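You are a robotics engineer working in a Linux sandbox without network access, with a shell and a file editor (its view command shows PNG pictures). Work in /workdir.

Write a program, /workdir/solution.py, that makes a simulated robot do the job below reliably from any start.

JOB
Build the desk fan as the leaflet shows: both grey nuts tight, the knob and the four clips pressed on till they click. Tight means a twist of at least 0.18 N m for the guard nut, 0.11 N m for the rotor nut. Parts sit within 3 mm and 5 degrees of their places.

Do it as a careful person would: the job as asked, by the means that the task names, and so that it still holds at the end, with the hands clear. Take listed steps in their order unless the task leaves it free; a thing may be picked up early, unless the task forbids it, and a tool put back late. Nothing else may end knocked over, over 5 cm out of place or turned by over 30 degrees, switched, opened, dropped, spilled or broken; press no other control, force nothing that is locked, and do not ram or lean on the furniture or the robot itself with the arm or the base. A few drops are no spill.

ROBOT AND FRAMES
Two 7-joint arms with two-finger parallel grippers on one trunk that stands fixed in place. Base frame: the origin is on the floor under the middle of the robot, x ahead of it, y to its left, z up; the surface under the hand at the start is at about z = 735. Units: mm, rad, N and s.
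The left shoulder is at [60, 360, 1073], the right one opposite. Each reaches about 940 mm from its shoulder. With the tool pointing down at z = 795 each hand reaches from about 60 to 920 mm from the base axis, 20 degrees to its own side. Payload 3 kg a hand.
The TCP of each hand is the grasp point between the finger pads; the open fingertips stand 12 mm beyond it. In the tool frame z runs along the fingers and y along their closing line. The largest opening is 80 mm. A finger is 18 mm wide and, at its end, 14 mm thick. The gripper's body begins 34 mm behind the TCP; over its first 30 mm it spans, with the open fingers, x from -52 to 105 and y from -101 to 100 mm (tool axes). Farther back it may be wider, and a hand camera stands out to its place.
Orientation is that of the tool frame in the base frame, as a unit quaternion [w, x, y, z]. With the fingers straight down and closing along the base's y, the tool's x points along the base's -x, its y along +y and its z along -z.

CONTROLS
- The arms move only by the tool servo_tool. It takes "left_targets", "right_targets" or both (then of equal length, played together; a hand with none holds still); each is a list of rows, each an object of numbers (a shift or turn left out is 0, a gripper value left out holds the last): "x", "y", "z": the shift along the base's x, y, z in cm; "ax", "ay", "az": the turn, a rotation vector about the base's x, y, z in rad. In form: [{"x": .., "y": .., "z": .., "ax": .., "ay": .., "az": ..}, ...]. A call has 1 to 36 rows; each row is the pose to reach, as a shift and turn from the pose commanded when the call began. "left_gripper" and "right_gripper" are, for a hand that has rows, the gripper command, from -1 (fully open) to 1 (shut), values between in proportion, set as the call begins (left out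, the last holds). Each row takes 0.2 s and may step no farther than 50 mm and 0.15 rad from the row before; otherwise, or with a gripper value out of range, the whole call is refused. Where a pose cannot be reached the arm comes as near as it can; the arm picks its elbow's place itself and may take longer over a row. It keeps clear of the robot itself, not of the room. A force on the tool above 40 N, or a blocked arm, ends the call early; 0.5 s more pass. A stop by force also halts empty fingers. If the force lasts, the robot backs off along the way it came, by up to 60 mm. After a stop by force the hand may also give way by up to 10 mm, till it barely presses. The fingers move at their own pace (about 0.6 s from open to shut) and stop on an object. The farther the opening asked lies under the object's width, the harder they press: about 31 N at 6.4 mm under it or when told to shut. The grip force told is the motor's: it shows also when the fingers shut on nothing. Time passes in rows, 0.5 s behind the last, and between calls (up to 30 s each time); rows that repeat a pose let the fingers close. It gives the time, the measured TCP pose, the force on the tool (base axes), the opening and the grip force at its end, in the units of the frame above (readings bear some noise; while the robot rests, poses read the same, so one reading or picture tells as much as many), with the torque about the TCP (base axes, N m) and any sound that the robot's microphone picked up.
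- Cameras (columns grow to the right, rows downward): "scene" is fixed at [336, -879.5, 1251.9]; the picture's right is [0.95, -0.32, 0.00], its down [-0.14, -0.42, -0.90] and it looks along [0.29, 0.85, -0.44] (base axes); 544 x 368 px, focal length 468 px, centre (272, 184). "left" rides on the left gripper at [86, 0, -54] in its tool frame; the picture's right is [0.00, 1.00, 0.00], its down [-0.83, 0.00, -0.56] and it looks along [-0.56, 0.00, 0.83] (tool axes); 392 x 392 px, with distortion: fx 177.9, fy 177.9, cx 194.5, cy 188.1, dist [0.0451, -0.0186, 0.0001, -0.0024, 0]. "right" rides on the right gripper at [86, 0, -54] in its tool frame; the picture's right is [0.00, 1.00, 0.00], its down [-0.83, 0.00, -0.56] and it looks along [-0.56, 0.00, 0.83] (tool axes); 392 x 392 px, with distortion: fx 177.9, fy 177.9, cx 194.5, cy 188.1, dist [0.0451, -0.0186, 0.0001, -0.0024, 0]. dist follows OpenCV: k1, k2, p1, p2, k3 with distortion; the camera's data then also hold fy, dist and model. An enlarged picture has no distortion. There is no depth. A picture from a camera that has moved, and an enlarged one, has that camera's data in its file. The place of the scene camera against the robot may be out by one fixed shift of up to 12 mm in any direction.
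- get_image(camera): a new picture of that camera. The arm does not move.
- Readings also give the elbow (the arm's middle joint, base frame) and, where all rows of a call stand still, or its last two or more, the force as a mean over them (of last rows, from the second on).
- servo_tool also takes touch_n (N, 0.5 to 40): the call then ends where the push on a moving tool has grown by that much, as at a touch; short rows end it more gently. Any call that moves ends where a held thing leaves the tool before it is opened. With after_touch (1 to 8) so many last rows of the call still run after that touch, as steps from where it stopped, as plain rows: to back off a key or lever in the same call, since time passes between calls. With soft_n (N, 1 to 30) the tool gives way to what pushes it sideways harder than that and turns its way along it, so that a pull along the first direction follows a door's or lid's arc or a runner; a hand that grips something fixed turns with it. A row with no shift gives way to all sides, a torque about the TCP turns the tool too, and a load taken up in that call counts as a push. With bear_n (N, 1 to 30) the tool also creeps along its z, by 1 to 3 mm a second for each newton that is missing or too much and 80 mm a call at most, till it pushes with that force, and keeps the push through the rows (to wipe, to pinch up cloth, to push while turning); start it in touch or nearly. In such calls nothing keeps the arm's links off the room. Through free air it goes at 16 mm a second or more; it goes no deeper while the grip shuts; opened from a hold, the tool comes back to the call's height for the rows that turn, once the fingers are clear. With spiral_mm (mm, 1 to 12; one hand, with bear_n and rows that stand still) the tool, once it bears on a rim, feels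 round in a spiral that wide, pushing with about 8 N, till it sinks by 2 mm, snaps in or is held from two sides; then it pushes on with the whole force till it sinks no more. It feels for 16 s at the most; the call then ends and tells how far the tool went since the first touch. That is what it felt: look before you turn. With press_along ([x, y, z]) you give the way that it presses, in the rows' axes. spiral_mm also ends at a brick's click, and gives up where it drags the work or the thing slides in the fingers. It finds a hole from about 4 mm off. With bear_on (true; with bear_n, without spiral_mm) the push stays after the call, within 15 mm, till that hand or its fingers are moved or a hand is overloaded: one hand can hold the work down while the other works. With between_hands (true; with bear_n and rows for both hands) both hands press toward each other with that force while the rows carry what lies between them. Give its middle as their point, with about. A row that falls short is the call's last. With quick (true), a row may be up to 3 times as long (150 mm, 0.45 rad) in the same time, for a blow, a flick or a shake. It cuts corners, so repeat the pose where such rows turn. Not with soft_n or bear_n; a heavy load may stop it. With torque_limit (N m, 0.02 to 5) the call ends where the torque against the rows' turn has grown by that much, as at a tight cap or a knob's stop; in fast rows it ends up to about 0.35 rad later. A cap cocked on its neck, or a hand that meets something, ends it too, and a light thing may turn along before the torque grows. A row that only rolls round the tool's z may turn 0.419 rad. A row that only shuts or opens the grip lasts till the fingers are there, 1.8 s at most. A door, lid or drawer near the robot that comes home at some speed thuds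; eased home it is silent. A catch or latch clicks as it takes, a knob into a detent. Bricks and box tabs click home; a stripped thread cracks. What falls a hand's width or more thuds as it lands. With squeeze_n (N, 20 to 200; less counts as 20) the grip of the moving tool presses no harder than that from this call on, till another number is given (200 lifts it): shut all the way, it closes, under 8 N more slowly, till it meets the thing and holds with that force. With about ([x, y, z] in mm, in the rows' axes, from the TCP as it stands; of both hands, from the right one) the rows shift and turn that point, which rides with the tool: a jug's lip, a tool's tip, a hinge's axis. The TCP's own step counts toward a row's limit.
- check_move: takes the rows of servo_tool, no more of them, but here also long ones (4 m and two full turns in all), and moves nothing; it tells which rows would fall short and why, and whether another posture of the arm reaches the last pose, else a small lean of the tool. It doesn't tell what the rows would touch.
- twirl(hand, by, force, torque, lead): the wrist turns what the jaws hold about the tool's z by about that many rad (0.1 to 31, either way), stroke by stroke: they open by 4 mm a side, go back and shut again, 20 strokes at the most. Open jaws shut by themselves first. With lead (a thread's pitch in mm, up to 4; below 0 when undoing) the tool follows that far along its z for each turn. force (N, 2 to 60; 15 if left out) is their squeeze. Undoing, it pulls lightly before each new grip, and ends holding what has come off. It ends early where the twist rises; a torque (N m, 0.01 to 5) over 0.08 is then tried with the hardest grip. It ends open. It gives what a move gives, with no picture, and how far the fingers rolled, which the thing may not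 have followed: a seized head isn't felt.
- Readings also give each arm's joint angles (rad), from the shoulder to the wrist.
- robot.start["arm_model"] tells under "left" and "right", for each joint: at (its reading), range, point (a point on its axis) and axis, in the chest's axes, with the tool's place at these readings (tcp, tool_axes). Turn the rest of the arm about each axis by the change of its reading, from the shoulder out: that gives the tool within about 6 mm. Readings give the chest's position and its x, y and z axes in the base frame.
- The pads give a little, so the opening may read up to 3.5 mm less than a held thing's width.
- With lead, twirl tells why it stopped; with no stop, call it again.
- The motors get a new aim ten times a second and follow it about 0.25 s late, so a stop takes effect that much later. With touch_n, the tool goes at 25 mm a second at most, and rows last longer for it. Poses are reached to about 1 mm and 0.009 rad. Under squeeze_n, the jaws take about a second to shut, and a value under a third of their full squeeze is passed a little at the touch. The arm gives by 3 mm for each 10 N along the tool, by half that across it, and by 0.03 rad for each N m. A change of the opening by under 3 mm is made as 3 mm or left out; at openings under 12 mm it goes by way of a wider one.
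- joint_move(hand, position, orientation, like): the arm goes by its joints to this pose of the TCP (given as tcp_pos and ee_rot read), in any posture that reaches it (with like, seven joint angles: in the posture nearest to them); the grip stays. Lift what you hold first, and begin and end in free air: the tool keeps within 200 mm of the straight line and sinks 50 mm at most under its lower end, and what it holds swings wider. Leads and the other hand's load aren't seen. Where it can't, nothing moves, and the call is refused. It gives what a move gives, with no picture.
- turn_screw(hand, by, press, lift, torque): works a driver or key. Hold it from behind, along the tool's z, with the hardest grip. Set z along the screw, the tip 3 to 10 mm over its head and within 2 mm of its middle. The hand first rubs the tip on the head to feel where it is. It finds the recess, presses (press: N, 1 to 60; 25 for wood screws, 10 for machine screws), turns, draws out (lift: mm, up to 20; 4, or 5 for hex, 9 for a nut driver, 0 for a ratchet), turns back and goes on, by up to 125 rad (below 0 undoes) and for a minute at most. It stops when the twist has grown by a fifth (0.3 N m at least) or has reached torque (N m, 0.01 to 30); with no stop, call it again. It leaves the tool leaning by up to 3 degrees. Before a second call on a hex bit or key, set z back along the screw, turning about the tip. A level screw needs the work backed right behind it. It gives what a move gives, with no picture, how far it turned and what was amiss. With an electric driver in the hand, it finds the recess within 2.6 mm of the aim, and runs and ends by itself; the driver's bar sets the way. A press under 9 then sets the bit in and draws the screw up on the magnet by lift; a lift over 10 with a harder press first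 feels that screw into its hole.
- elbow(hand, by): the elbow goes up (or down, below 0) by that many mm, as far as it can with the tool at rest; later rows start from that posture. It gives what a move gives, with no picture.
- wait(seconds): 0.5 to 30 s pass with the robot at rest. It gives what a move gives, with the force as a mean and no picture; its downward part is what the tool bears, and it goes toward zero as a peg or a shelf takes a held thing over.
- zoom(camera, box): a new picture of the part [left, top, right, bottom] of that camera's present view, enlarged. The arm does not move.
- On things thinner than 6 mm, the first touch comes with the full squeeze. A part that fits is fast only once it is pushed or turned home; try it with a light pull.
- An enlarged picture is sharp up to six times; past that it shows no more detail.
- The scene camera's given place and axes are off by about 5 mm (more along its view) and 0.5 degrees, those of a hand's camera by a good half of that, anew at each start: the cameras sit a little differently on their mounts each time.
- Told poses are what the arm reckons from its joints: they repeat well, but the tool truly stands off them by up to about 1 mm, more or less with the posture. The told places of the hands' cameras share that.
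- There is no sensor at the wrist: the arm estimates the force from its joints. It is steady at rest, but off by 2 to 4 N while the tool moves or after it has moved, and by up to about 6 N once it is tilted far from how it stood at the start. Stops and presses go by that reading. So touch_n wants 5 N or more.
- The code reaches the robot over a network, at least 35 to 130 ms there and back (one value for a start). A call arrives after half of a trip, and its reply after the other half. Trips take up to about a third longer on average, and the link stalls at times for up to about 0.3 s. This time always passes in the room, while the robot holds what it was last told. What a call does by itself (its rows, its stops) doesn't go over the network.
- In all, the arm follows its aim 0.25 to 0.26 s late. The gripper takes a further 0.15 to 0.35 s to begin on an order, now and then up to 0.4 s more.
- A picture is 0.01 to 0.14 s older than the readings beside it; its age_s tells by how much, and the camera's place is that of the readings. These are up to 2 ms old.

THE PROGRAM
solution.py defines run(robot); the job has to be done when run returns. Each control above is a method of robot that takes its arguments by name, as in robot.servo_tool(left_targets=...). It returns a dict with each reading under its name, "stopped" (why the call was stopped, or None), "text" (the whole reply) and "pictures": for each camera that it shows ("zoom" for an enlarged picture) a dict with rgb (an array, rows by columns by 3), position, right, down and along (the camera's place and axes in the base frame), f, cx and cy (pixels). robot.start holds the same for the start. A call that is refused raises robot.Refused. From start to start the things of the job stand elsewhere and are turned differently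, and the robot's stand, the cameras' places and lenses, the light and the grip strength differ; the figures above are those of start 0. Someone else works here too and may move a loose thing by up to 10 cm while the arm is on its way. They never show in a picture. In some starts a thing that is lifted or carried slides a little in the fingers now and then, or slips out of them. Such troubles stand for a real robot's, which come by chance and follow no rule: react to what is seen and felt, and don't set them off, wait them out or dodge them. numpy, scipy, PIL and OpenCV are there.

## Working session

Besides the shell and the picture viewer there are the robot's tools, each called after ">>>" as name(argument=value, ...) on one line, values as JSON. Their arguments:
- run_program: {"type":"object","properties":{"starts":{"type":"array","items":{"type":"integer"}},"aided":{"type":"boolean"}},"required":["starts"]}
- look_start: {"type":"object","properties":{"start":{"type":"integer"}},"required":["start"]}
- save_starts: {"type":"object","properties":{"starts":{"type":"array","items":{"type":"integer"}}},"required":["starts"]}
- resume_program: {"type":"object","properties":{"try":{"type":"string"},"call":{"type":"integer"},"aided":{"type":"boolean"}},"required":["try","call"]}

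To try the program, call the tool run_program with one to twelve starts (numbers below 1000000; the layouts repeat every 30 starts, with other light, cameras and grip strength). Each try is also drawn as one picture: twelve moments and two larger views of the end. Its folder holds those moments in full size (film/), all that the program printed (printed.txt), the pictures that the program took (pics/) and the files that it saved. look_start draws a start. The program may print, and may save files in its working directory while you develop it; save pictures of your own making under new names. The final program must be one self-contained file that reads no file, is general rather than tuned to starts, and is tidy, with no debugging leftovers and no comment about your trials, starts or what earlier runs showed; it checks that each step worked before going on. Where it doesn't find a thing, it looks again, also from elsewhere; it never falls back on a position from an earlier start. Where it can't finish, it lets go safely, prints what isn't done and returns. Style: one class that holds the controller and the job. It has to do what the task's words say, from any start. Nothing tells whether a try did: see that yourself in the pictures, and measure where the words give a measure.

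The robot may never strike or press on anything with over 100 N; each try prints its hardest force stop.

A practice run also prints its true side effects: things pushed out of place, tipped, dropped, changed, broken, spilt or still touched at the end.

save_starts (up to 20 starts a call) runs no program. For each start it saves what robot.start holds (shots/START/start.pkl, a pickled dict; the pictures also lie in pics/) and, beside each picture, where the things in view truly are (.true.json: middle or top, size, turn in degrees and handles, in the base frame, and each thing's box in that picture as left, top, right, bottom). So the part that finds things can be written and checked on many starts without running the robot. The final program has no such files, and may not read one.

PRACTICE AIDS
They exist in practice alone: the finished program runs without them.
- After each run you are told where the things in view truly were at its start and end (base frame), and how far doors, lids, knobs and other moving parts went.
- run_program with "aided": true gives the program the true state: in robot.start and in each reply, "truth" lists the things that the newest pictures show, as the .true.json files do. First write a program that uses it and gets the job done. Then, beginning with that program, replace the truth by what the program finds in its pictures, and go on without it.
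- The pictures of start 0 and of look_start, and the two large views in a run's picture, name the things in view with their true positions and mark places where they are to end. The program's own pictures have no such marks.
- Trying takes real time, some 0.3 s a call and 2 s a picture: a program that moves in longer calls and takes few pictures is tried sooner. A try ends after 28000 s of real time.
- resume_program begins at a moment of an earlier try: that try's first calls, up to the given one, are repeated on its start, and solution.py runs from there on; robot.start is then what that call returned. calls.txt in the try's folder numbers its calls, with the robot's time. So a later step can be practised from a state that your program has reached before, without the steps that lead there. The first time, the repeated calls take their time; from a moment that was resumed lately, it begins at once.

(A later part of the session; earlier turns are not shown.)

>>> run_program(starts=[2034,2035,2036,2037,2038,2039,2040,2041,2042,2043,2044,2045])

```text
start 2034: the program ran to its end; ended at 1423 s after 924 calls; force stops 0; side effects: none; picture: runs/060_start2034/film.png
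truly, at the start (base frame, mm): fan stand middle [667.0, 5.0, 826.0], turned -84.0 degrees; bowl guard middle [574.0, 212.0, 760.0], turned -97.0 degrees; shaft spacer middle [803.0, -88.0, 739.0], turned 32.0 degrees; fan rotor middle [782.0, 285.0, 746.0], turned -159.0 degrees; domed guard middle [573.0, -202.0, 758.0], turned -93.0 degrees; speed knob middle [750.0, 125.0, 743.0], turned -74.0 degrees; guard nut middle [746.0, -126.0, 741.0], turned -90.0 degrees; rotor nut middle [798.0, 65.0, 743.0], turned 100.0 degrees; guard clip middle [540.0, 0.0, 744.0], turned -40.0 degrees; guard clip middle [664.0, -327.0, 744.0], turned -141.0 degrees; guard clip middle [850.0, 75.0, 744.0], turned 50.0 degrees; guard clip middle [789.0, -189.0, 744.0], turned -119.0 degrees; suitcase wheel middle [600.0, -399.0, 741.0], turned -90.0 degrees; suitcase wheel middle [686.0, -399.0, 741.0], turned -90.0 degrees; suitcase wheel middle [600.0, -485.0, 741.0], turned -90.0 degrees; suitcase wheel middle [686.0, -485.0, 741.0], turned -90.0 degrees
truly, at the end (base frame, mm): fan stand middle [412.0, -67.0, 826.0], turned 129.0 degrees; bowl guard middle [392.0, -82.0, 885.0], turned -52.0 degrees; fan rotor middle [389.0, -80.0, 896.0], turned -172.0 degrees; domed guard middle [392.0, -82.0, 917.0], turned -52.0 degrees; speed knob middle [453.0, -34.0, 763.0], turned 120.0 degrees; guard nut middle [392.0, -83.0, 870.0], turned -105.0 degrees; rotor nut middle [392.0, -83.0, 916.0], turned 110.0 degrees; guard clip middle [380.0, -181.0, 908.0], turned -136.0 degrees; guard clip middle [405.0, 16.0, 908.0], turned -59.0 degrees; guard clip middle [491.0, -95.0, 908.0], turned -3.0 degrees; guard clip middle [294.0, -70.0, 908.0], turned 96.0 degrees; folded teal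 t-shirt middle [558.0, 570.0, 766.0], turned -89.0 degrees; folded grey t-shirt middle [550.0, 562.0, 745.0], turned -91.0 degrees; castor rail middle [558.0, -675.0, 756.0], turned -90.0 degrees; suitcase wheel middle [600.0, -485.0, 741.0], turned -90.0 degrees; brush tray middle [357.0, 565.0, 744.0], turned -90.0 degrees
Setback at 125 s: the bowl isn't where it was.
Setback at 183 s: the bowl sits badly in the fingers.
Setback at 462 s: the spacer slipped out of the fingers.
Setback at 568 s: the spacer sits badly in the fingers.
Setback at 669 s: the rotor slipped out of the fingers.
Setback at 1221 s: the clip isn't on the fan.
Setback at 1314 s: the clip isn't where it was.
The fan is built.

start 2035: the program ran to its end; ended at 1029 s after 610 calls; force stops 0; side effects: none; picture: runs/060_start2035/film.png
truly, at the start (base frame, mm): fan stand middle [714.0, -23.0, 826.0], turned -89.0 degrees; bowl guard middle [689.0, 222.0, 760.0], turned 67.0 degrees; shaft spacer middle [655.0, -263.0, 739.0], turned -64.0 degrees; fan rotor middle [939.0, 249.0, 746.0], turned 78.0 degrees; domed guard middle [482.0, -205.0, 758.0], turned -158.0 degrees; speed knob middle [519.0, -23.0, 743.0], turned 64.0 degrees; guard nut middle [800.0, -132.0, 741.0], turned -104.0 degrees; rotor nut middle [786.0, -214.0, 743.0], turned -171.0 degrees; guard clip middle [727.0, -276.0, 744.0], turned 6.0 degrees; guard clip middle [741.0, -216.0, 744.0], turned -38.0 degrees; guard clip middle [797.0, 62.0, 744.0], turned 85.0 degrees; guard clip middle [731.0, 77.0, 744.0], turned -19.0 degrees; suitcase wheel middle [600.0, -399.0, 741.0], turned -90.0 degrees; suitcase wheel middle [686.0, -399.0, 741.0], turned -90.0 degrees; suitcase wheel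 middle [600.0, -485.0, 741.0], turned -90.0 degrees; folded teal t-shirt middle [558.0, 570.0, 766.0], turned -89.0 degrees
truly, at the end (base frame, mm): fan stand middle [409.0, 55.0, 826.0], turned 30.0 degrees; bowl guard middle [397.0, 76.0, 885.0], turned 30.0 degrees; fan rotor middle [400.0, 75.0, 896.0], turned 31.0 degrees; domed guard middle [397.0, 76.0, 917.0], turned -150.0 degrees; speed knob middle [435.0, 9.0, 763.0], turned -41.0 degrees; guard nut middle [396.0, 76.0, 870.0], turned -114.0 degrees; rotor nut middle [396.0, 76.0, 916.0], turned -175.0 degrees; guard clip middle [301.0, 102.0, 908.0], turned -65.0 degrees; guard clip middle [492.0, 50.0, 908.0], turned 36.0 degrees; guard clip middle [370.0, -19.0, 908.0], turned 148.0 degrees; guard clip middle [423.0, 172.0, 908.0], turned 6.0 degrees; folded teal t-shirt middle [558.0, 570.0, 766.0], turned -89.0 degrees; folded grey t-shirt middle [550.0, 562.0, 745.0], turned -91.0 degrees; castor rail middle [558.0, -675.0, 756.0], turned -90.0 degrees; suitcase wheel middle [600.0, -485.0, 741.0], turned -90.0 degrees; brush tray middle [357.0, 565.0, 744.0], turned -90.0 degrees
Setback at 553 s: the rotor sits badly in the fingers.
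The fan is built.

start 2036: the program ran to its end; ended at 795 s after 485 calls; force stops 0; side effects: none; picture: runs/060_start2036/film.png
truly, at the start (base frame, mm): fan stand middle [621.0, 7.0, 826.0], turned -56.0 degrees; bowl guard middle [483.0, 256.0, 760.0], turned -156.0 degrees; shaft spacer middle [777.0, 65.0, 739.0], turned -144.0 degrees; fan rotor middle [701.0, 212.0, 746.0], turned -103.0 degrees; domed guard middle [590.0, -241.0, 758.0], turned 176.0 degrees; speed knob middle [769.0, -146.0, 743.0], turned -158.0 degrees; guard nut middle [766.0, 4.0, 741.0], turned -91.0 degrees; rotor nut middle [768.0, -350.0, 743.0], turned 62.0 degrees; guard clip middle [796.0, -66.0, 744.0], turned -79.0 degrees; guard clip middle [741.0, -270.0, 744.0], turned -10.0 degrees; guard clip middle [791.0, -250.0, 744.0], turned -112.0 degrees; guard clip middle [788.0, -304.0, 744.0], turned -163.0 degrees; suitcase wheel middle [636.0, -399.0, 741.0], turned -90.0 degrees; suitcase wheel middle [550.0, -399.0, 741.0], turned -90.0 degrees; castor leg middle [744.0, -409.0, 741.0], turned -94.0 degrees; suitcase wheel middle [636.0, -485.0, 741.0], turned -90.0 degrees
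truly, at the end (base frame, mm): fan stand middle [431.0, -21.0, 826.0], turned 25.0 degrees; bowl guard middle [420.0, 1.0, 885.0], turned -155.0 degrees; shaft spacer middle [420.0, 1.0, 880.0], turned -130.0 degrees; fan rotor middle [416.0, -1.0, 896.0], turned -107.0 degrees; domed guard middle [420.0, 2.0, 917.0], turned -155.0 degrees; speed knob middle [453.0, -69.0, 763.0], turned -21.0 degrees; guard nut middle [420.0, 2.0, 870.0], turned -119.0 degrees; rotor nut middle [420.0, 2.0, 916.0], turned 64.0 degrees; guard clip middle [386.0, -92.0, 908.0], turned -21.0 degrees; guard clip middle [513.0, -33.0, 908.0], turned 60.0 degrees; guard clip middle [327.0, 35.0, 908.0], turned -132.0 degrees; guard clip middle [454.0, 94.0, 908.0], turned 103.0 degrees; folded teal t-shirt middle [508.0, 570.0, 766.0], turned -89.0 degrees; castor rail middle [508.0, -675.0, 756.0], turned -90.0 degrees; folded grey t-shirt middle [500.0, 562.0, 745.0], turned -91.0 degrees; suitcase wheel middle [550.0, -485.0, 741.0], turned -90.0 degrees
The fan is built.

start 2037: the program ran to its end; ended at 800 s after 493 calls; force stops 0; side effects: none; picture: runs/060_start2037/film.png
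truly, at the start (base frame, mm): fan stand middle [604.0, -5.0, 826.0], turned -85.0 degrees; bowl guard middle [567.0, 225.0, 760.0], turned -87.0 degrees; shaft spacer middle [715.0, 95.0, 739.0], turned 83.0 degrees; fan rotor middle [863.0, 284.0, 746.0], turned 174.0 degrees; domed guard middle [536.0, -222.0, 758.0], turned -79.0 degrees; speed knob middle [752.0, 22.0, 743.0], turned -160.0 degrees; guard nut middle [713.0, -165.0, 741.0], turned 60.0 degrees; rotor nut middle [739.0, -43.0, 743.0], turned -81.0 degrees; guard clip middle [553.0, 91.0, 744.0], turned 170.0 degrees; guard clip middle [684.0, -273.0, 744.0], turned 170.0 degrees; guard clip middle [786.0, -353.0, 744.0], turned 40.0 degrees; guard clip middle [760.0, -241.0, 744.0], turned -21.0 degrees; suitcase wheel middle [550.0, -399.0, 741.0], turned -90.0 degrees; suitcase wheel middle [636.0, -399.0, 741.0], turned -90.0 degrees; suitcase wheel middle [550.0, -485.0, 741.0], turned -90.0 degrees; suitcase wheel middle [636.0, -485.0, 741.0], turned -90.0 degrees
truly, at the end (base frame, mm): fan stand middle [387.0, -30.0, 826.0], turned 112.0 degrees; bowl guard middle [363.0, -39.0, 885.0], turned -68.0 degrees; shaft spacer middle [364.0, -40.0, 880.0], turned 71.0 degrees; fan rotor middle [362.0, -36.0, 896.0], turned 161.0 degrees; domed guard middle [364.0, -39.0, 917.0], turned -68.0 degrees; speed knob middle [436.0, -9.0, 763.0], turned 67.0 degrees; guard nut middle [364.0, -39.0, 870.0], turned 23.0 degrees; rotor nut middle [364.0, -39.0, 916.0], turned -93.0 degrees; guard clip middle [272.0, -1.0, 908.0], turned 169.0 degrees; guard clip middle [402.0, 52.0, 908.0], turned -122.0 degrees; guard clip middle [454.0, -78.0, 908.0], turned 152.0 degrees; guard clip middle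 [325.0, -131.0, 908.0], turned 54.0 degrees; folded teal t-shirt middle [508.0, 570.0, 766.0], turned -89.0 degrees; castor rail middle [508.0, -675.0, 756.0], turned -90.0 degrees; folded grey t-shirt middle [500.0, 562.0, 745.0], turned -91.0 degrees; suitcase wheel middle [550.0, -485.0, 741.0], turned -90.0 degrees
The fan is built.

start 2038: the program ran to its end; ended at 800 s after 489 calls; force stops 0; side effects: none; picture: runs/060_start2038/film.png
truly, at the start (base frame, mm): fan stand middle [630.0, -55.0, 826.0], turned -90.0 degrees; bowl guard middle [457.0, 141.0, 760.0], turned -89.0 degrees; shaft spacer middle [744.0, -120.0, 739.0], turned -157.0 degrees; fan rotor middle [819.0, 201.0, 746.0], turned -173.0 degrees; domed guard middle [467.0, -263.0, 758.0], turned -29.0 degrees; speed knob middle [715.0, -220.0, 743.0], turned 166.0 degrees; guard nut middle [713.0, -326.0, 741.0], turned 123.0 degrees; rotor nut middle [771.0, -57.0, 743.0], turned 14.0 degrees; guard clip middle [742.0, -394.0, 744.0], turned -101.0 degrees; guard clip middle [634.0, -151.0, 744.0], turned 72.0 degrees; guard clip middle [716.0, 54.0, 744.0], turned -31.0 degrees; guard clip middle [726.0, -265.0, 744.0], turned 128.0 degrees; suitcase wheel middle [550.0, -449.0, 741.0], turned -90.0 degrees; suitcase wheel middle [636.0, -449.0, 741.0], turned -90.0 degrees; suitcase wheel middle [550.0, -535.0, 741.0], turned -90.0 degrees; suitcase wheel middle [636.0, -535.0, 741.0], turned -90.0 degrees
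truly, at the end (base frame, mm): fan stand middle [417.0, -64.0, 826.0], turned 28.0 degrees; bowl guard middle [405.0, -42.0, 885.0], turned -63.0 degrees; fan rotor middle [402.0, -40.0, 896.0], turned -167.0 degrees; domed guard middle [406.0, -41.0, 917.0], turned 27.0 degrees; speed knob middle [442.0, -111.0, 763.0], turned 160.0 degrees; guard nut middle [406.0, -42.0, 870.0], turned 91.0 degrees; rotor nut middle [406.0, -42.0, 916.0], turned 8.0 degrees; guard clip middle [311.0, -12.0, 908.0], turned -175.0 degrees; guard clip middle [376.0, -136.0, 908.0], turned 134.0 degrees; guard clip middle [435.0, 52.0, 908.0], turned -3.0 degrees; guard clip middle [500.0, -72.0, 908.0], turned -126.0 degrees; folded teal t-shirt middle [508.0, 520.0, 766.0], turned -89.0 degrees; folded grey t-shirt middle [500.0, 512.0, 745.0], turned -91.0 degrees; suitcase wheel middle [550.0, -535.0, 741.0], turned -90.0 degrees; castor rail middle [508.0, -725.0, 756.0], turned -90.0 degrees; suitcase wheel middle [636.0, -535.0, 741.0], turned -90.0 degrees
The fan is built.

start 2039: the program ran to its end; ended at 1036 s after 652 calls; force stops 0; side effects: none; picture: runs/060_start2039/film.png
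truly, at the start (base frame, mm): fan stand middle [598.0, 12.0, 826.0], turned -91.0 degrees; bowl guard middle [559.0, 221.0, 760.0], turned 69.0 degrees; shaft spacer middle [769.0, -246.0, 739.0], turned 178.0 degrees; fan rotor middle [778.0, 226.0, 746.0], turned -70.0 degrees; domed guard middle [570.0, -198.0, 758.0], turned -29.0 degrees; speed knob middle [716.0, 54.0, 743.0], turned 44.0 degrees; guard nut middle [745.0, -106.0, 741.0], turned 176.0 degrees; rotor nut middle [791.0, 25.0, 743.0], turned 24.0 degrees; guard clip middle [853.0, -321.0, 744.0], turned 123.0 degrees; guard clip middle [706.0, -18.0, 744.0], turned 97.0 degrees; guard clip middle [806.0, -324.0, 744.0], turned -95.0 degrees; guard clip middle [793.0, -183.0, 744.0], turned 167.0 degrees; suitcase wheel middle [636.0, -399.0, 741.0], turned -90.0 degrees; suitcase wheel middle [550.0, -399.0, 741.0], turned -90.0 degrees; desk fan leaflet middle [934.0, -65.0, 868.0], turned -90.0 degrees; castor leg middle [744.0, -409.0, 741.0], turned -94.0 degrees
truly, at the end (base frame, mm): fan stand middle [422.0, -20.0, 826.0], turned 0.0 degrees; bowl guard middle [421.0, 5.0, 885.0], turned 90.0 degrees; shaft spacer middle [421.0, 4.0, 880.0], turned -159.0 degrees; fan rotor middle [420.0, 0.0, 896.0], turned -66.0 degrees; domed guard middle [422.0, 5.0, 917.0], turned 0.0 degrees; speed knob middle [422.0, -73.0, 763.0], turned -124.0 degrees; guard nut middle [422.0, 5.0, 870.0], turned 153.0 degrees; rotor nut middle [422.0, 5.0, 916.0], turned 12.0 degrees; guard clip middle [351.0, -65.0, 908.0], turned 123.0 degrees; guard clip middle [491.0, -65.0, 908.0], turned 97.0 degrees; guard clip middle [491.0, 75.0, 908.0], turned -32.0 degrees; guard clip middle [351.0, 75.0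, 908.0], turned 134.0 degrees; folded teal t-shirt middle [508.0, 570.0, 766.0], turned -89.0 degrees; folded grey t-shirt middle [500.0, 562.0, 745.0], turned -91.0 degrees; castor rail middle [508.0, -675.0, 756.0], turned -90.0 degrees; suitcase wheel middle [550.0, -485.0, 741.0], turned -90.0 degrees
Setback at 154 s: the bowl sits badly in the fingers.
Setback at 209 s: the bowl isn't where it was.
Setback at 265 s: the bowl sits badly in the fingers.
Setback at 266 s: the bowl slipped out of the fingers.
Setback at 323 s: the bowl sits badly in the fingers.
The fan is built.

start 2040: the program ran to its end; ended at 1957 s after 1245 calls; force stops 0; side effects: none; picture: runs/060_start2040/film.png
truly, at the start (base frame, mm): fan stand middle [539.0, -105.0, 826.0], turned -73.0 degrees; bowl guard middle [483.0, 82.0, 760.0], turned 89.0 degrees; shaft spacer middle [699.0, -83.0, 739.0], turned -29.0 degrees; fan rotor middle [729.0, 125.0, 746.0], turned -78.0 degrees; domed guard middle [505.0, -319.0, 758.0], turned 63.0 degrees; speed knob middle [764.0, -32.0, 743.0], turned 39.0 degrees; guard nut middle [688.0, -374.0, 741.0], turned 177.0 degrees; rotor nut middle [752.0, -335.0, 743.0], turned 126.0 degrees; guard clip middle [784.0, -221.0, 744.0], turned -161.0 degrees; guard clip middle [760.0, -106.0, 744.0], turned -167.0 degrees; guard clip middle [659.0, -147.0, 744.0], turned 16.0 degrees; guard clip middle [721.0, -448.0, 744.0], turned -110.0 degrees; suitcase wheel middle [550.0, -499.0, 741.0], turned -90.0 degrees; suitcase wheel middle [636.0, -499.0, 741.0], turned -90.0 degrees; castor leg middle [744.0, -509.0, 741.0], turned -94.0 degrees; suitcase wheel middle [550.0, -585.0, 741.0], turned -90.0 degrees
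truly, at the end (base frame, mm): fan stand middle [378.0, -89.0, 826.0], turned 29.0 degrees; bowl guard middle [366.0, -68.0, 885.0], turned -62.0 degrees; shaft spacer middle [366.0, -67.0, 880.0], turned -32.0 degrees; fan rotor middle [367.0, -71.0, 896.0], turned -35.0 degrees; domed guard middle [366.0, -68.0, 917.0], turned 118.0 degrees; speed knob middle [404.0, -135.0, 763.0], turned 145.0 degrees; guard nut middle [366.0, -67.0, 870.0], turned 149.0 degrees; rotor nut middle [366.0, -67.0, 916.0], turned 120.0 degrees; guard clip middle [394.0, 27.0, 908.0], turned 124.0 degrees; guard clip middle [481.0, 360.0, 743.0], turned 170.0 degrees; guard clip middle [461.0, -96.0, 908.0], turned 177.0 degrees; guard clip middle [271.0, -39.0, 908.0], turned -125.0 degrees; folded teal t-shirt middle [508.0, 470.0, 766.0], turned -89.0 degrees; suitcase wheel middle [550.0, -585.0, 741.0], turned -90.0 degrees; suitcase wheel middle [550.0, -499.0, 741.0], turned -90.0 degrees; folded grey t-shirt middle [500.0, 462.0, 745.0], turned -91.0 degrees
Setback at 143 s: the bowl sits badly in the fingers.
Setback at 470 s: the rotor slipped out of the fingers.
Setback at 736 s: the dome slipped out of the fingers.
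Setback at 876 s: the clip slipped out of the fingers.
Setback at 931 s: the clip slipped out of the fingers.
Setback at 1008 s: the clip isn't where it was.
Setback at 1087 s: the clip isn't where it was.
Setback at 1227 s: a pose was out of reach.
Setback at 1393 s: the clip isn't to be seen.
Setback at 1474 s: the clip isn't to be seen.
Setback at 1555 s: the clip isn't to be seen.
Setback at 1635 s: the clip isn't to be seen.
Setback at 1711 s: the clip isn't to be seen.
Setback at 1790 s: the clip isn't to be seen.
Setback at 1870 s: the clip isn't to be seen.
Setback at 1950 s: the clip isn't to be seen.
Not fitted: clip.

start 2041: the program ran to its end; ended at 817 s after 510 calls; force stops 0; side effects: none; picture: runs/060_start2041/film.png
truly, at the start (base frame, mm): fan stand middle [605.0, -2.0, 826.0], turned -178.0 degrees; bowl guard middle [576.0, 218.0, 760.0], turned 34.0 degrees; shaft spacer middle [727.0, 157.0, 739.0], turned 163.0 degrees; fan rotor middle [828.0, 241.0, 746.0], turned 177.0 degrees; domed guard middle [569.0, -242.0, 758.0], turned -105.0 degrees; speed knob middle [746.0, -9.0, 743.0], turned 75.0 degrees; guard nut middle [736.0, -78.0, 741.0], turned 91.0 degrees; rotor nut middle [704.0, -226.0, 743.0], turned -5.0 degrees; guard clip middle [488.0, 0.0, 744.0], turned -179.0 degrees; guard clip middle [797.0, -73.0, 744.0], turned -111.0 degrees; guard clip middle [700.0, -291.0, 744.0], turned 63.0 degrees; guard clip middle [789.0, -323.0, 744.0], turned 110.0 degrees; suitcase wheel middle [550.0, -399.0, 741.0], turned -90.0 degrees; suitcase wheel middle [636.0, -399.0, 741.0], turned -90.0 degrees; folded teal t-shirt middle [508.0, 570.0, 766.0], turned -89.0 degrees; folded grey t-shirt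 middle [500.0, 562.0, 745.0], turned -91.0 degrees
truly, at the end (base frame, mm): fan stand middle [376.0, -91.0, 826.0], turned 108.0 degrees; bowl guard middle [352.0, -99.0, 885.0], turned 19.0 degrees; shaft spacer middle [352.0, -99.0, 880.0], turned 114.0 degrees; fan rotor middle [349.0, -97.0, 896.0], turned -169.0 degrees; domed guard middle [352.0, -99.0, 917.0], turned -71.0 degrees; speed knob middle [426.0, -74.0, 763.0], turned -110.0 degrees; guard nut middle [352.0, -99.0, 870.0], turned 59.0 degrees; rotor nut middle [352.0, -99.0, 916.0], turned -10.0 degrees; guard clip middle [440.0, -143.0, 908.0], turned 154.0 degrees; guard clip middle [308.0, -187.0, 908.0], turned -148.0 degrees; guard clip middle [396.0, -10.0, 908.0], turned 127.0 degrees; guard clip middle [263.0, -55.0, 908.0], turned -79.0 degrees; folded teal t-shirt middle [508.0, 570.0, 766.0], turned -89.0 degrees; castor rail middle [508.0, -675.0, 756.0], turned -90.0 degrees; folded grey t-shirt middle [500.0, 562.0, 745.0], turned -91.0 degrees; suitcase wheel middle [550.0, -485.0, 741.0], turned -90.0 degrees
The fan is built.

start 2042: the program ran to its end; ended at 844 s after 506 calls; force stops 0; side effects: none; picture: runs/060_start2042/film.png
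truly, at the start (base frame, mm): fan stand middle [625.0, -46.0, 826.0], turned -93.0 degrees; bowl guard middle [477.0, 155.0, 760.0], turned -3.0 degrees; shaft spacer middle [749.0, 28.0, 739.0], turned -102.0 degrees; fan rotor middle [812.0, 209.0, 746.0], turned -101.0 degrees; domed guard middle [527.0, -255.0, 758.0], turned -18.0 degrees; speed knob middle [776.0, -264.0, 743.0], turned -94.0 degrees; guard nut middle [754.0, -166.0, 741.0], turned -70.0 degrees; rotor nut middle [653.0, 70.0, 743.0], turned 73.0 degrees; guard clip middle [730.0, -241.0, 744.0], turned -142.0 degrees; guard clip middle [742.0, -21.0, 744.0], turned 98.0 degrees; guard clip middle [725.0, -318.0, 744.0], turned 74.0 degrees; guard clip middle [881.0, -374.0, 744.0], turned -52.0 degrees
truly, at the end (base frame, mm): fan stand middle [419.0, -43.0, 826.0], turned 6.0 degrees; bowl guard middle [416.0, -18.0, 885.0], turned 6.0 degrees; shaft spacer middle [416.0, -18.0, 880.0], turned -108.0 degrees; fan rotor middle [414.0, -14.0, 896.0], turned 156.0 degrees; domed guard middle [416.0, -19.0, 917.0], turned 6.0 degrees; speed knob middle [425.0, -95.0, 763.0], turned 2.0 degrees; guard nut middle [416.0, -18.0, 870.0], turned -99.0 degrees; rotor nut middle [416.0, -18.0, 916.0], turned 67.0 degrees; guard clip middle [493.0, -81.0, 908.0], turned -68.0 degrees; guard clip middle [339.0, 44.0, 908.0], turned 94.0 degrees; guard clip middle [478.0, 58.0, 908.0], turned 78.0 degrees; guard clip middle [354.0, -95.0, 908.0], turned 0.0 degrees; folded teal t-shirt middle [508.0, 520.0, 766.0], turned -89.0 degrees; folded grey t-shirt middle [500.0, 512.0, 745.0], turned -91.0 degrees; suitcase wheel middle [550.0, -535.0, 741.0], turned -90.0 degrees; castor rail middle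 [508.0, -725.0, 756.0], turned -90.0 degrees
The fan is built.

start 2043: the program ran to its end; ended at 808 s after 495 calls; force stops 0; side effects: none; picture: runs/060_start2043/film.png
truly, at the start (base frame, mm): fan stand middle [575.0, 24.0, 826.0], turned 2.0 degrees; bowl guard middle [590.0, 310.0, 760.0], turned 120.0 degrees; shaft spacer middle [724.0, 136.0, 739.0], turned 78.0 degrees; fan rotor middle [846.0, 310.0, 746.0], turned 144.0 degrees; domed guard middle [487.0, -185.0, 758.0], turned 159.0 degrees; speed knob middle [608.0, 151.0, 743.0], turned -159.0 degrees; guard nut middle [756.0, -61.0, 741.0], turned 97.0 degrees; rotor nut middle [849.0, -280.0, 743.0], turned 38.0 degrees; guard clip middle [676.0, -41.0, 744.0], turned 114.0 degrees; guard clip middle [652.0, -261.0, 744.0], turned 16.0 degrees; guard clip middle [698.0, -148.0, 744.0], turned 146.0 degrees; guard clip middle [746.0, -193.0, 744.0], turned 30.0 degrees; suitcase wheel middle [550.0, -349.0, 741.0], turned -90.0 degrees; suitcase wheel middle [636.0, -349.0, 741.0], turned -90.0 degrees; suitcase wheel middle [550.0, -435.0, 741.0], turned -90.0 degrees
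truly, at the end (base frame, mm): fan stand middle [439.0, 16.0, 826.0], turned 131.0 degrees; bowl guard middle [420.0, -1.0, 885.0], turned 131.0 degrees; shaft spacer middle [420.0, -1.0, 880.0], turned 74.0 degrees; fan rotor middle [419.0, 3.0, 896.0], turned 150.0 degrees; domed guard middle [420.0, -1.0, 917.0], turned 131.0 degrees; speed knob middle [479.0, 50.0, 763.0], turned -95.0 degrees; guard nut middle [420.0, -1.0, 870.0], turned 81.0 degrees; rotor nut middle [420.0, -1.0, 916.0], turned 34.0 degrees; guard clip middle [519.0, -8.0, 908.0], turned 153.0 degrees; guard clip middle [321.0, 6.0, 908.0], turned 12.0 degrees; guard clip middle [427.0, 98.0, 908.0], turned 165.0 degrees; guard clip middle [413.0, -100.0, 908.0], turned -8.0 degrees; folded teal t-shirt middle [508.0, 620.0, 766.0], turned -89.0 degrees; castor rail middle [508.0, -625.0, 756.0], turned -90.0 degrees; folded grey t-shirt middle [500.0, 612.0, 745.0], turned -91.0 degrees; suitcase wheel middle [550.0, -435.0, 741.0], turned -90.0 degrees
The fan is built.

start 2044: the program ran to its end; ended at 1039 s after 630 calls; force stops 0; side effects: none; picture: runs/060_start2044/film.png
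truly, at the start (base frame, mm): fan stand middle [590.0, -73.0, 826.0], turned -98.0 degrees; bowl guard middle [618.0, 162.0, 760.0], turned -76.0 degrees; shaft spacer middle [785.0, 36.0, 739.0], turned 110.0 degrees; fan rotor middle [874.0, 219.0, 746.0], turned 45.0 degrees; domed guard middle [507.0, -276.0, 758.0], turned 152.0 degrees; speed knob middle [720.0, -5.0, 743.0], turned -129.0 degrees; guard nut middle [673.0, -287.0, 741.0], turned -68.0 degrees; rotor nut middle [735.0, -140.0, 743.0], turned -139.0 degrees; guard clip middle [807.0, -297.0, 744.0], turned -23.0 degrees; guard clip middle [745.0, -261.0, 744.0], turned 94.0 degrees; guard clip middle [659.0, -208.0, 744.0], turned -152.0 degrees; guard clip middle [783.0, -72.0, 744.0], turned -129.0 degrees; suitcase wheel middle [550.0, -449.0, 741.0], turned -90.0 degrees; suitcase wheel middle [636.0, -449.0, 741.0], turned -90.0 degrees; suitcase wheel middle [550.0, -535.0, 741.0], turned -90.0 degrees; suitcase wheel middle [636.0, -535.0, 741.0], turned -90.0 degrees
truly, at the end (base frame, mm): fan stand middle [434.0, -21.0, 826.0], turned 34.0 degrees; bowl guard middle [420.0, 0.0, 885.0], turned -56.0 degrees; shaft spacer middle [420.0, 0.0, 880.0], turned 110.0 degrees; fan rotor middle [422.0, -4.0, 896.0], turned -20.0 degrees; domed guard middle [420.0, 0.0, 917.0], turned 125.0 degrees; speed knob middle [464.0, -65.0, 763.0], turned -124.0 degrees; guard nut middle [420.0, -1.0, 870.0], turned -91.0 degrees; rotor nut middle [420.0, -1.0, 916.0], turned -140.0 degrees; guard clip middle [401.0, -97.0, 908.0], turned 57.0 degrees; guard clip middle [438.0, 97.0, 908.0], turned 87.0 degrees; guard clip middle [517.0, -19.0, 908.0], turned 5.0 degrees; guard clip middle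 [323.0, 18.0, 908.0], turned -106.0 degrees; folded teal t-shirt middle [508.0, 520.0, 766.0], turned -89.0 degrees; folded grey t-shirt middle [500.0, 512.0, 745.0], turned -91.0 degrees; suitcase wheel middle [550.0, -535.0, 741.0], turned -90.0 degrees; castor rail middle [508.0, -725.0, 756.0], turned -90.0 degrees
Setback at 94 s: the knob slipped out of the fingers.
Setback at 581 s: the rotor slipped out of the fingers.
The fan is built.

start 2045: the program ran to its end; ended at 935 s after 613 calls; force stops 0; side effects: none; picture: runs/060_start2045/film.png
truly, at the start (base frame, mm): fan stand middle [607.0, -37.0, 826.0], turned -92.0 degrees; bowl guard middle [499.0, 173.0, 760.0], turned 40.0 degrees; shaft spacer middle [734.0, 39.0, 739.0], turned 40.0 degrees; fan rotor middle [792.0, 310.0, 746.0], turned -26.0 degrees; domed guard middle [568.0, -236.0, 758.0], turned -176.0 degrees; speed knob middle [772.0, -112.0, 743.0], turned -147.0 degrees; guard nut middle [740.0, 138.0, 741.0], turned 62.0 degrees; rotor nut middle [795.0, -350.0, 743.0], turned 40.0 degrees; guard clip middle [795.0, -223.0, 744.0], turned -166.0 degrees; guard clip middle [731.0, -204.0, 744.0], turned 27.0 degrees; guard clip middle [653.0, 62.0, 744.0], turned 11.0 degrees; guard clip middle [706.0, -305.0, 744.0], turned -119.0 degrees; suitcase wheel middle [550.0, -399.0, 741.0], turned -90.0 degrees; folded teal t-shirt middle [508.0, 570.0, 766.0], turned -89.0 degrees; folded grey t-shirt middle [500.0, 562.0, 745.0], turned -91.0 degrees
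truly, at the end (base frame, mm): fan stand middle [433.0, -17.0, 826.0], turned 30.0 degrees; bowl guard middle [420.0, 4.0, 885.0], turned 30.0 degrees; shaft spacer middle [420.0, 4.0, 880.0], turned 34.0 degrees; fan rotor middle [421.0, 1.0, 896.0], turned -26.0 degrees; domed guard middle [420.0, 3.0, 917.0], turned -150.0 degrees; speed knob middle [459.0, -63.0, 763.0], turned -42.0 degrees; guard nut middle [420.0, 5.0, 870.0], turned 34.0 degrees; rotor nut middle [420.0, 5.0, 916.0], turned 38.0 degrees; guard clip middle [394.0, -91.0, 908.0], turned -92.0 degrees; guard clip middle [447.0, 99.0, 908.0], turned 21.0 degrees; guard clip middle [325.0, 30.0, 908.0], turned -5.0 degrees; guard clip middle [516.0, -22.0, 908.0], turned 46.0 degrees; folded teal t-shirt middle [508.0, 570.0, 766.0], turned -89.0 degrees; castor rail middle [508.0, -675.0, 756.0], turned -90.0 degrees; folded grey t-shirt middle [500.0, 562.0, 745.0], turned -91.0 degrees; suitcase wheel middle [550.0, -485.0, 741.0], turned -90.0 degrees
Setback at 124 s: the bowl isn't where it was.
Setback at 844 s: the clip isn't down on its seat.
The fan is built.
```

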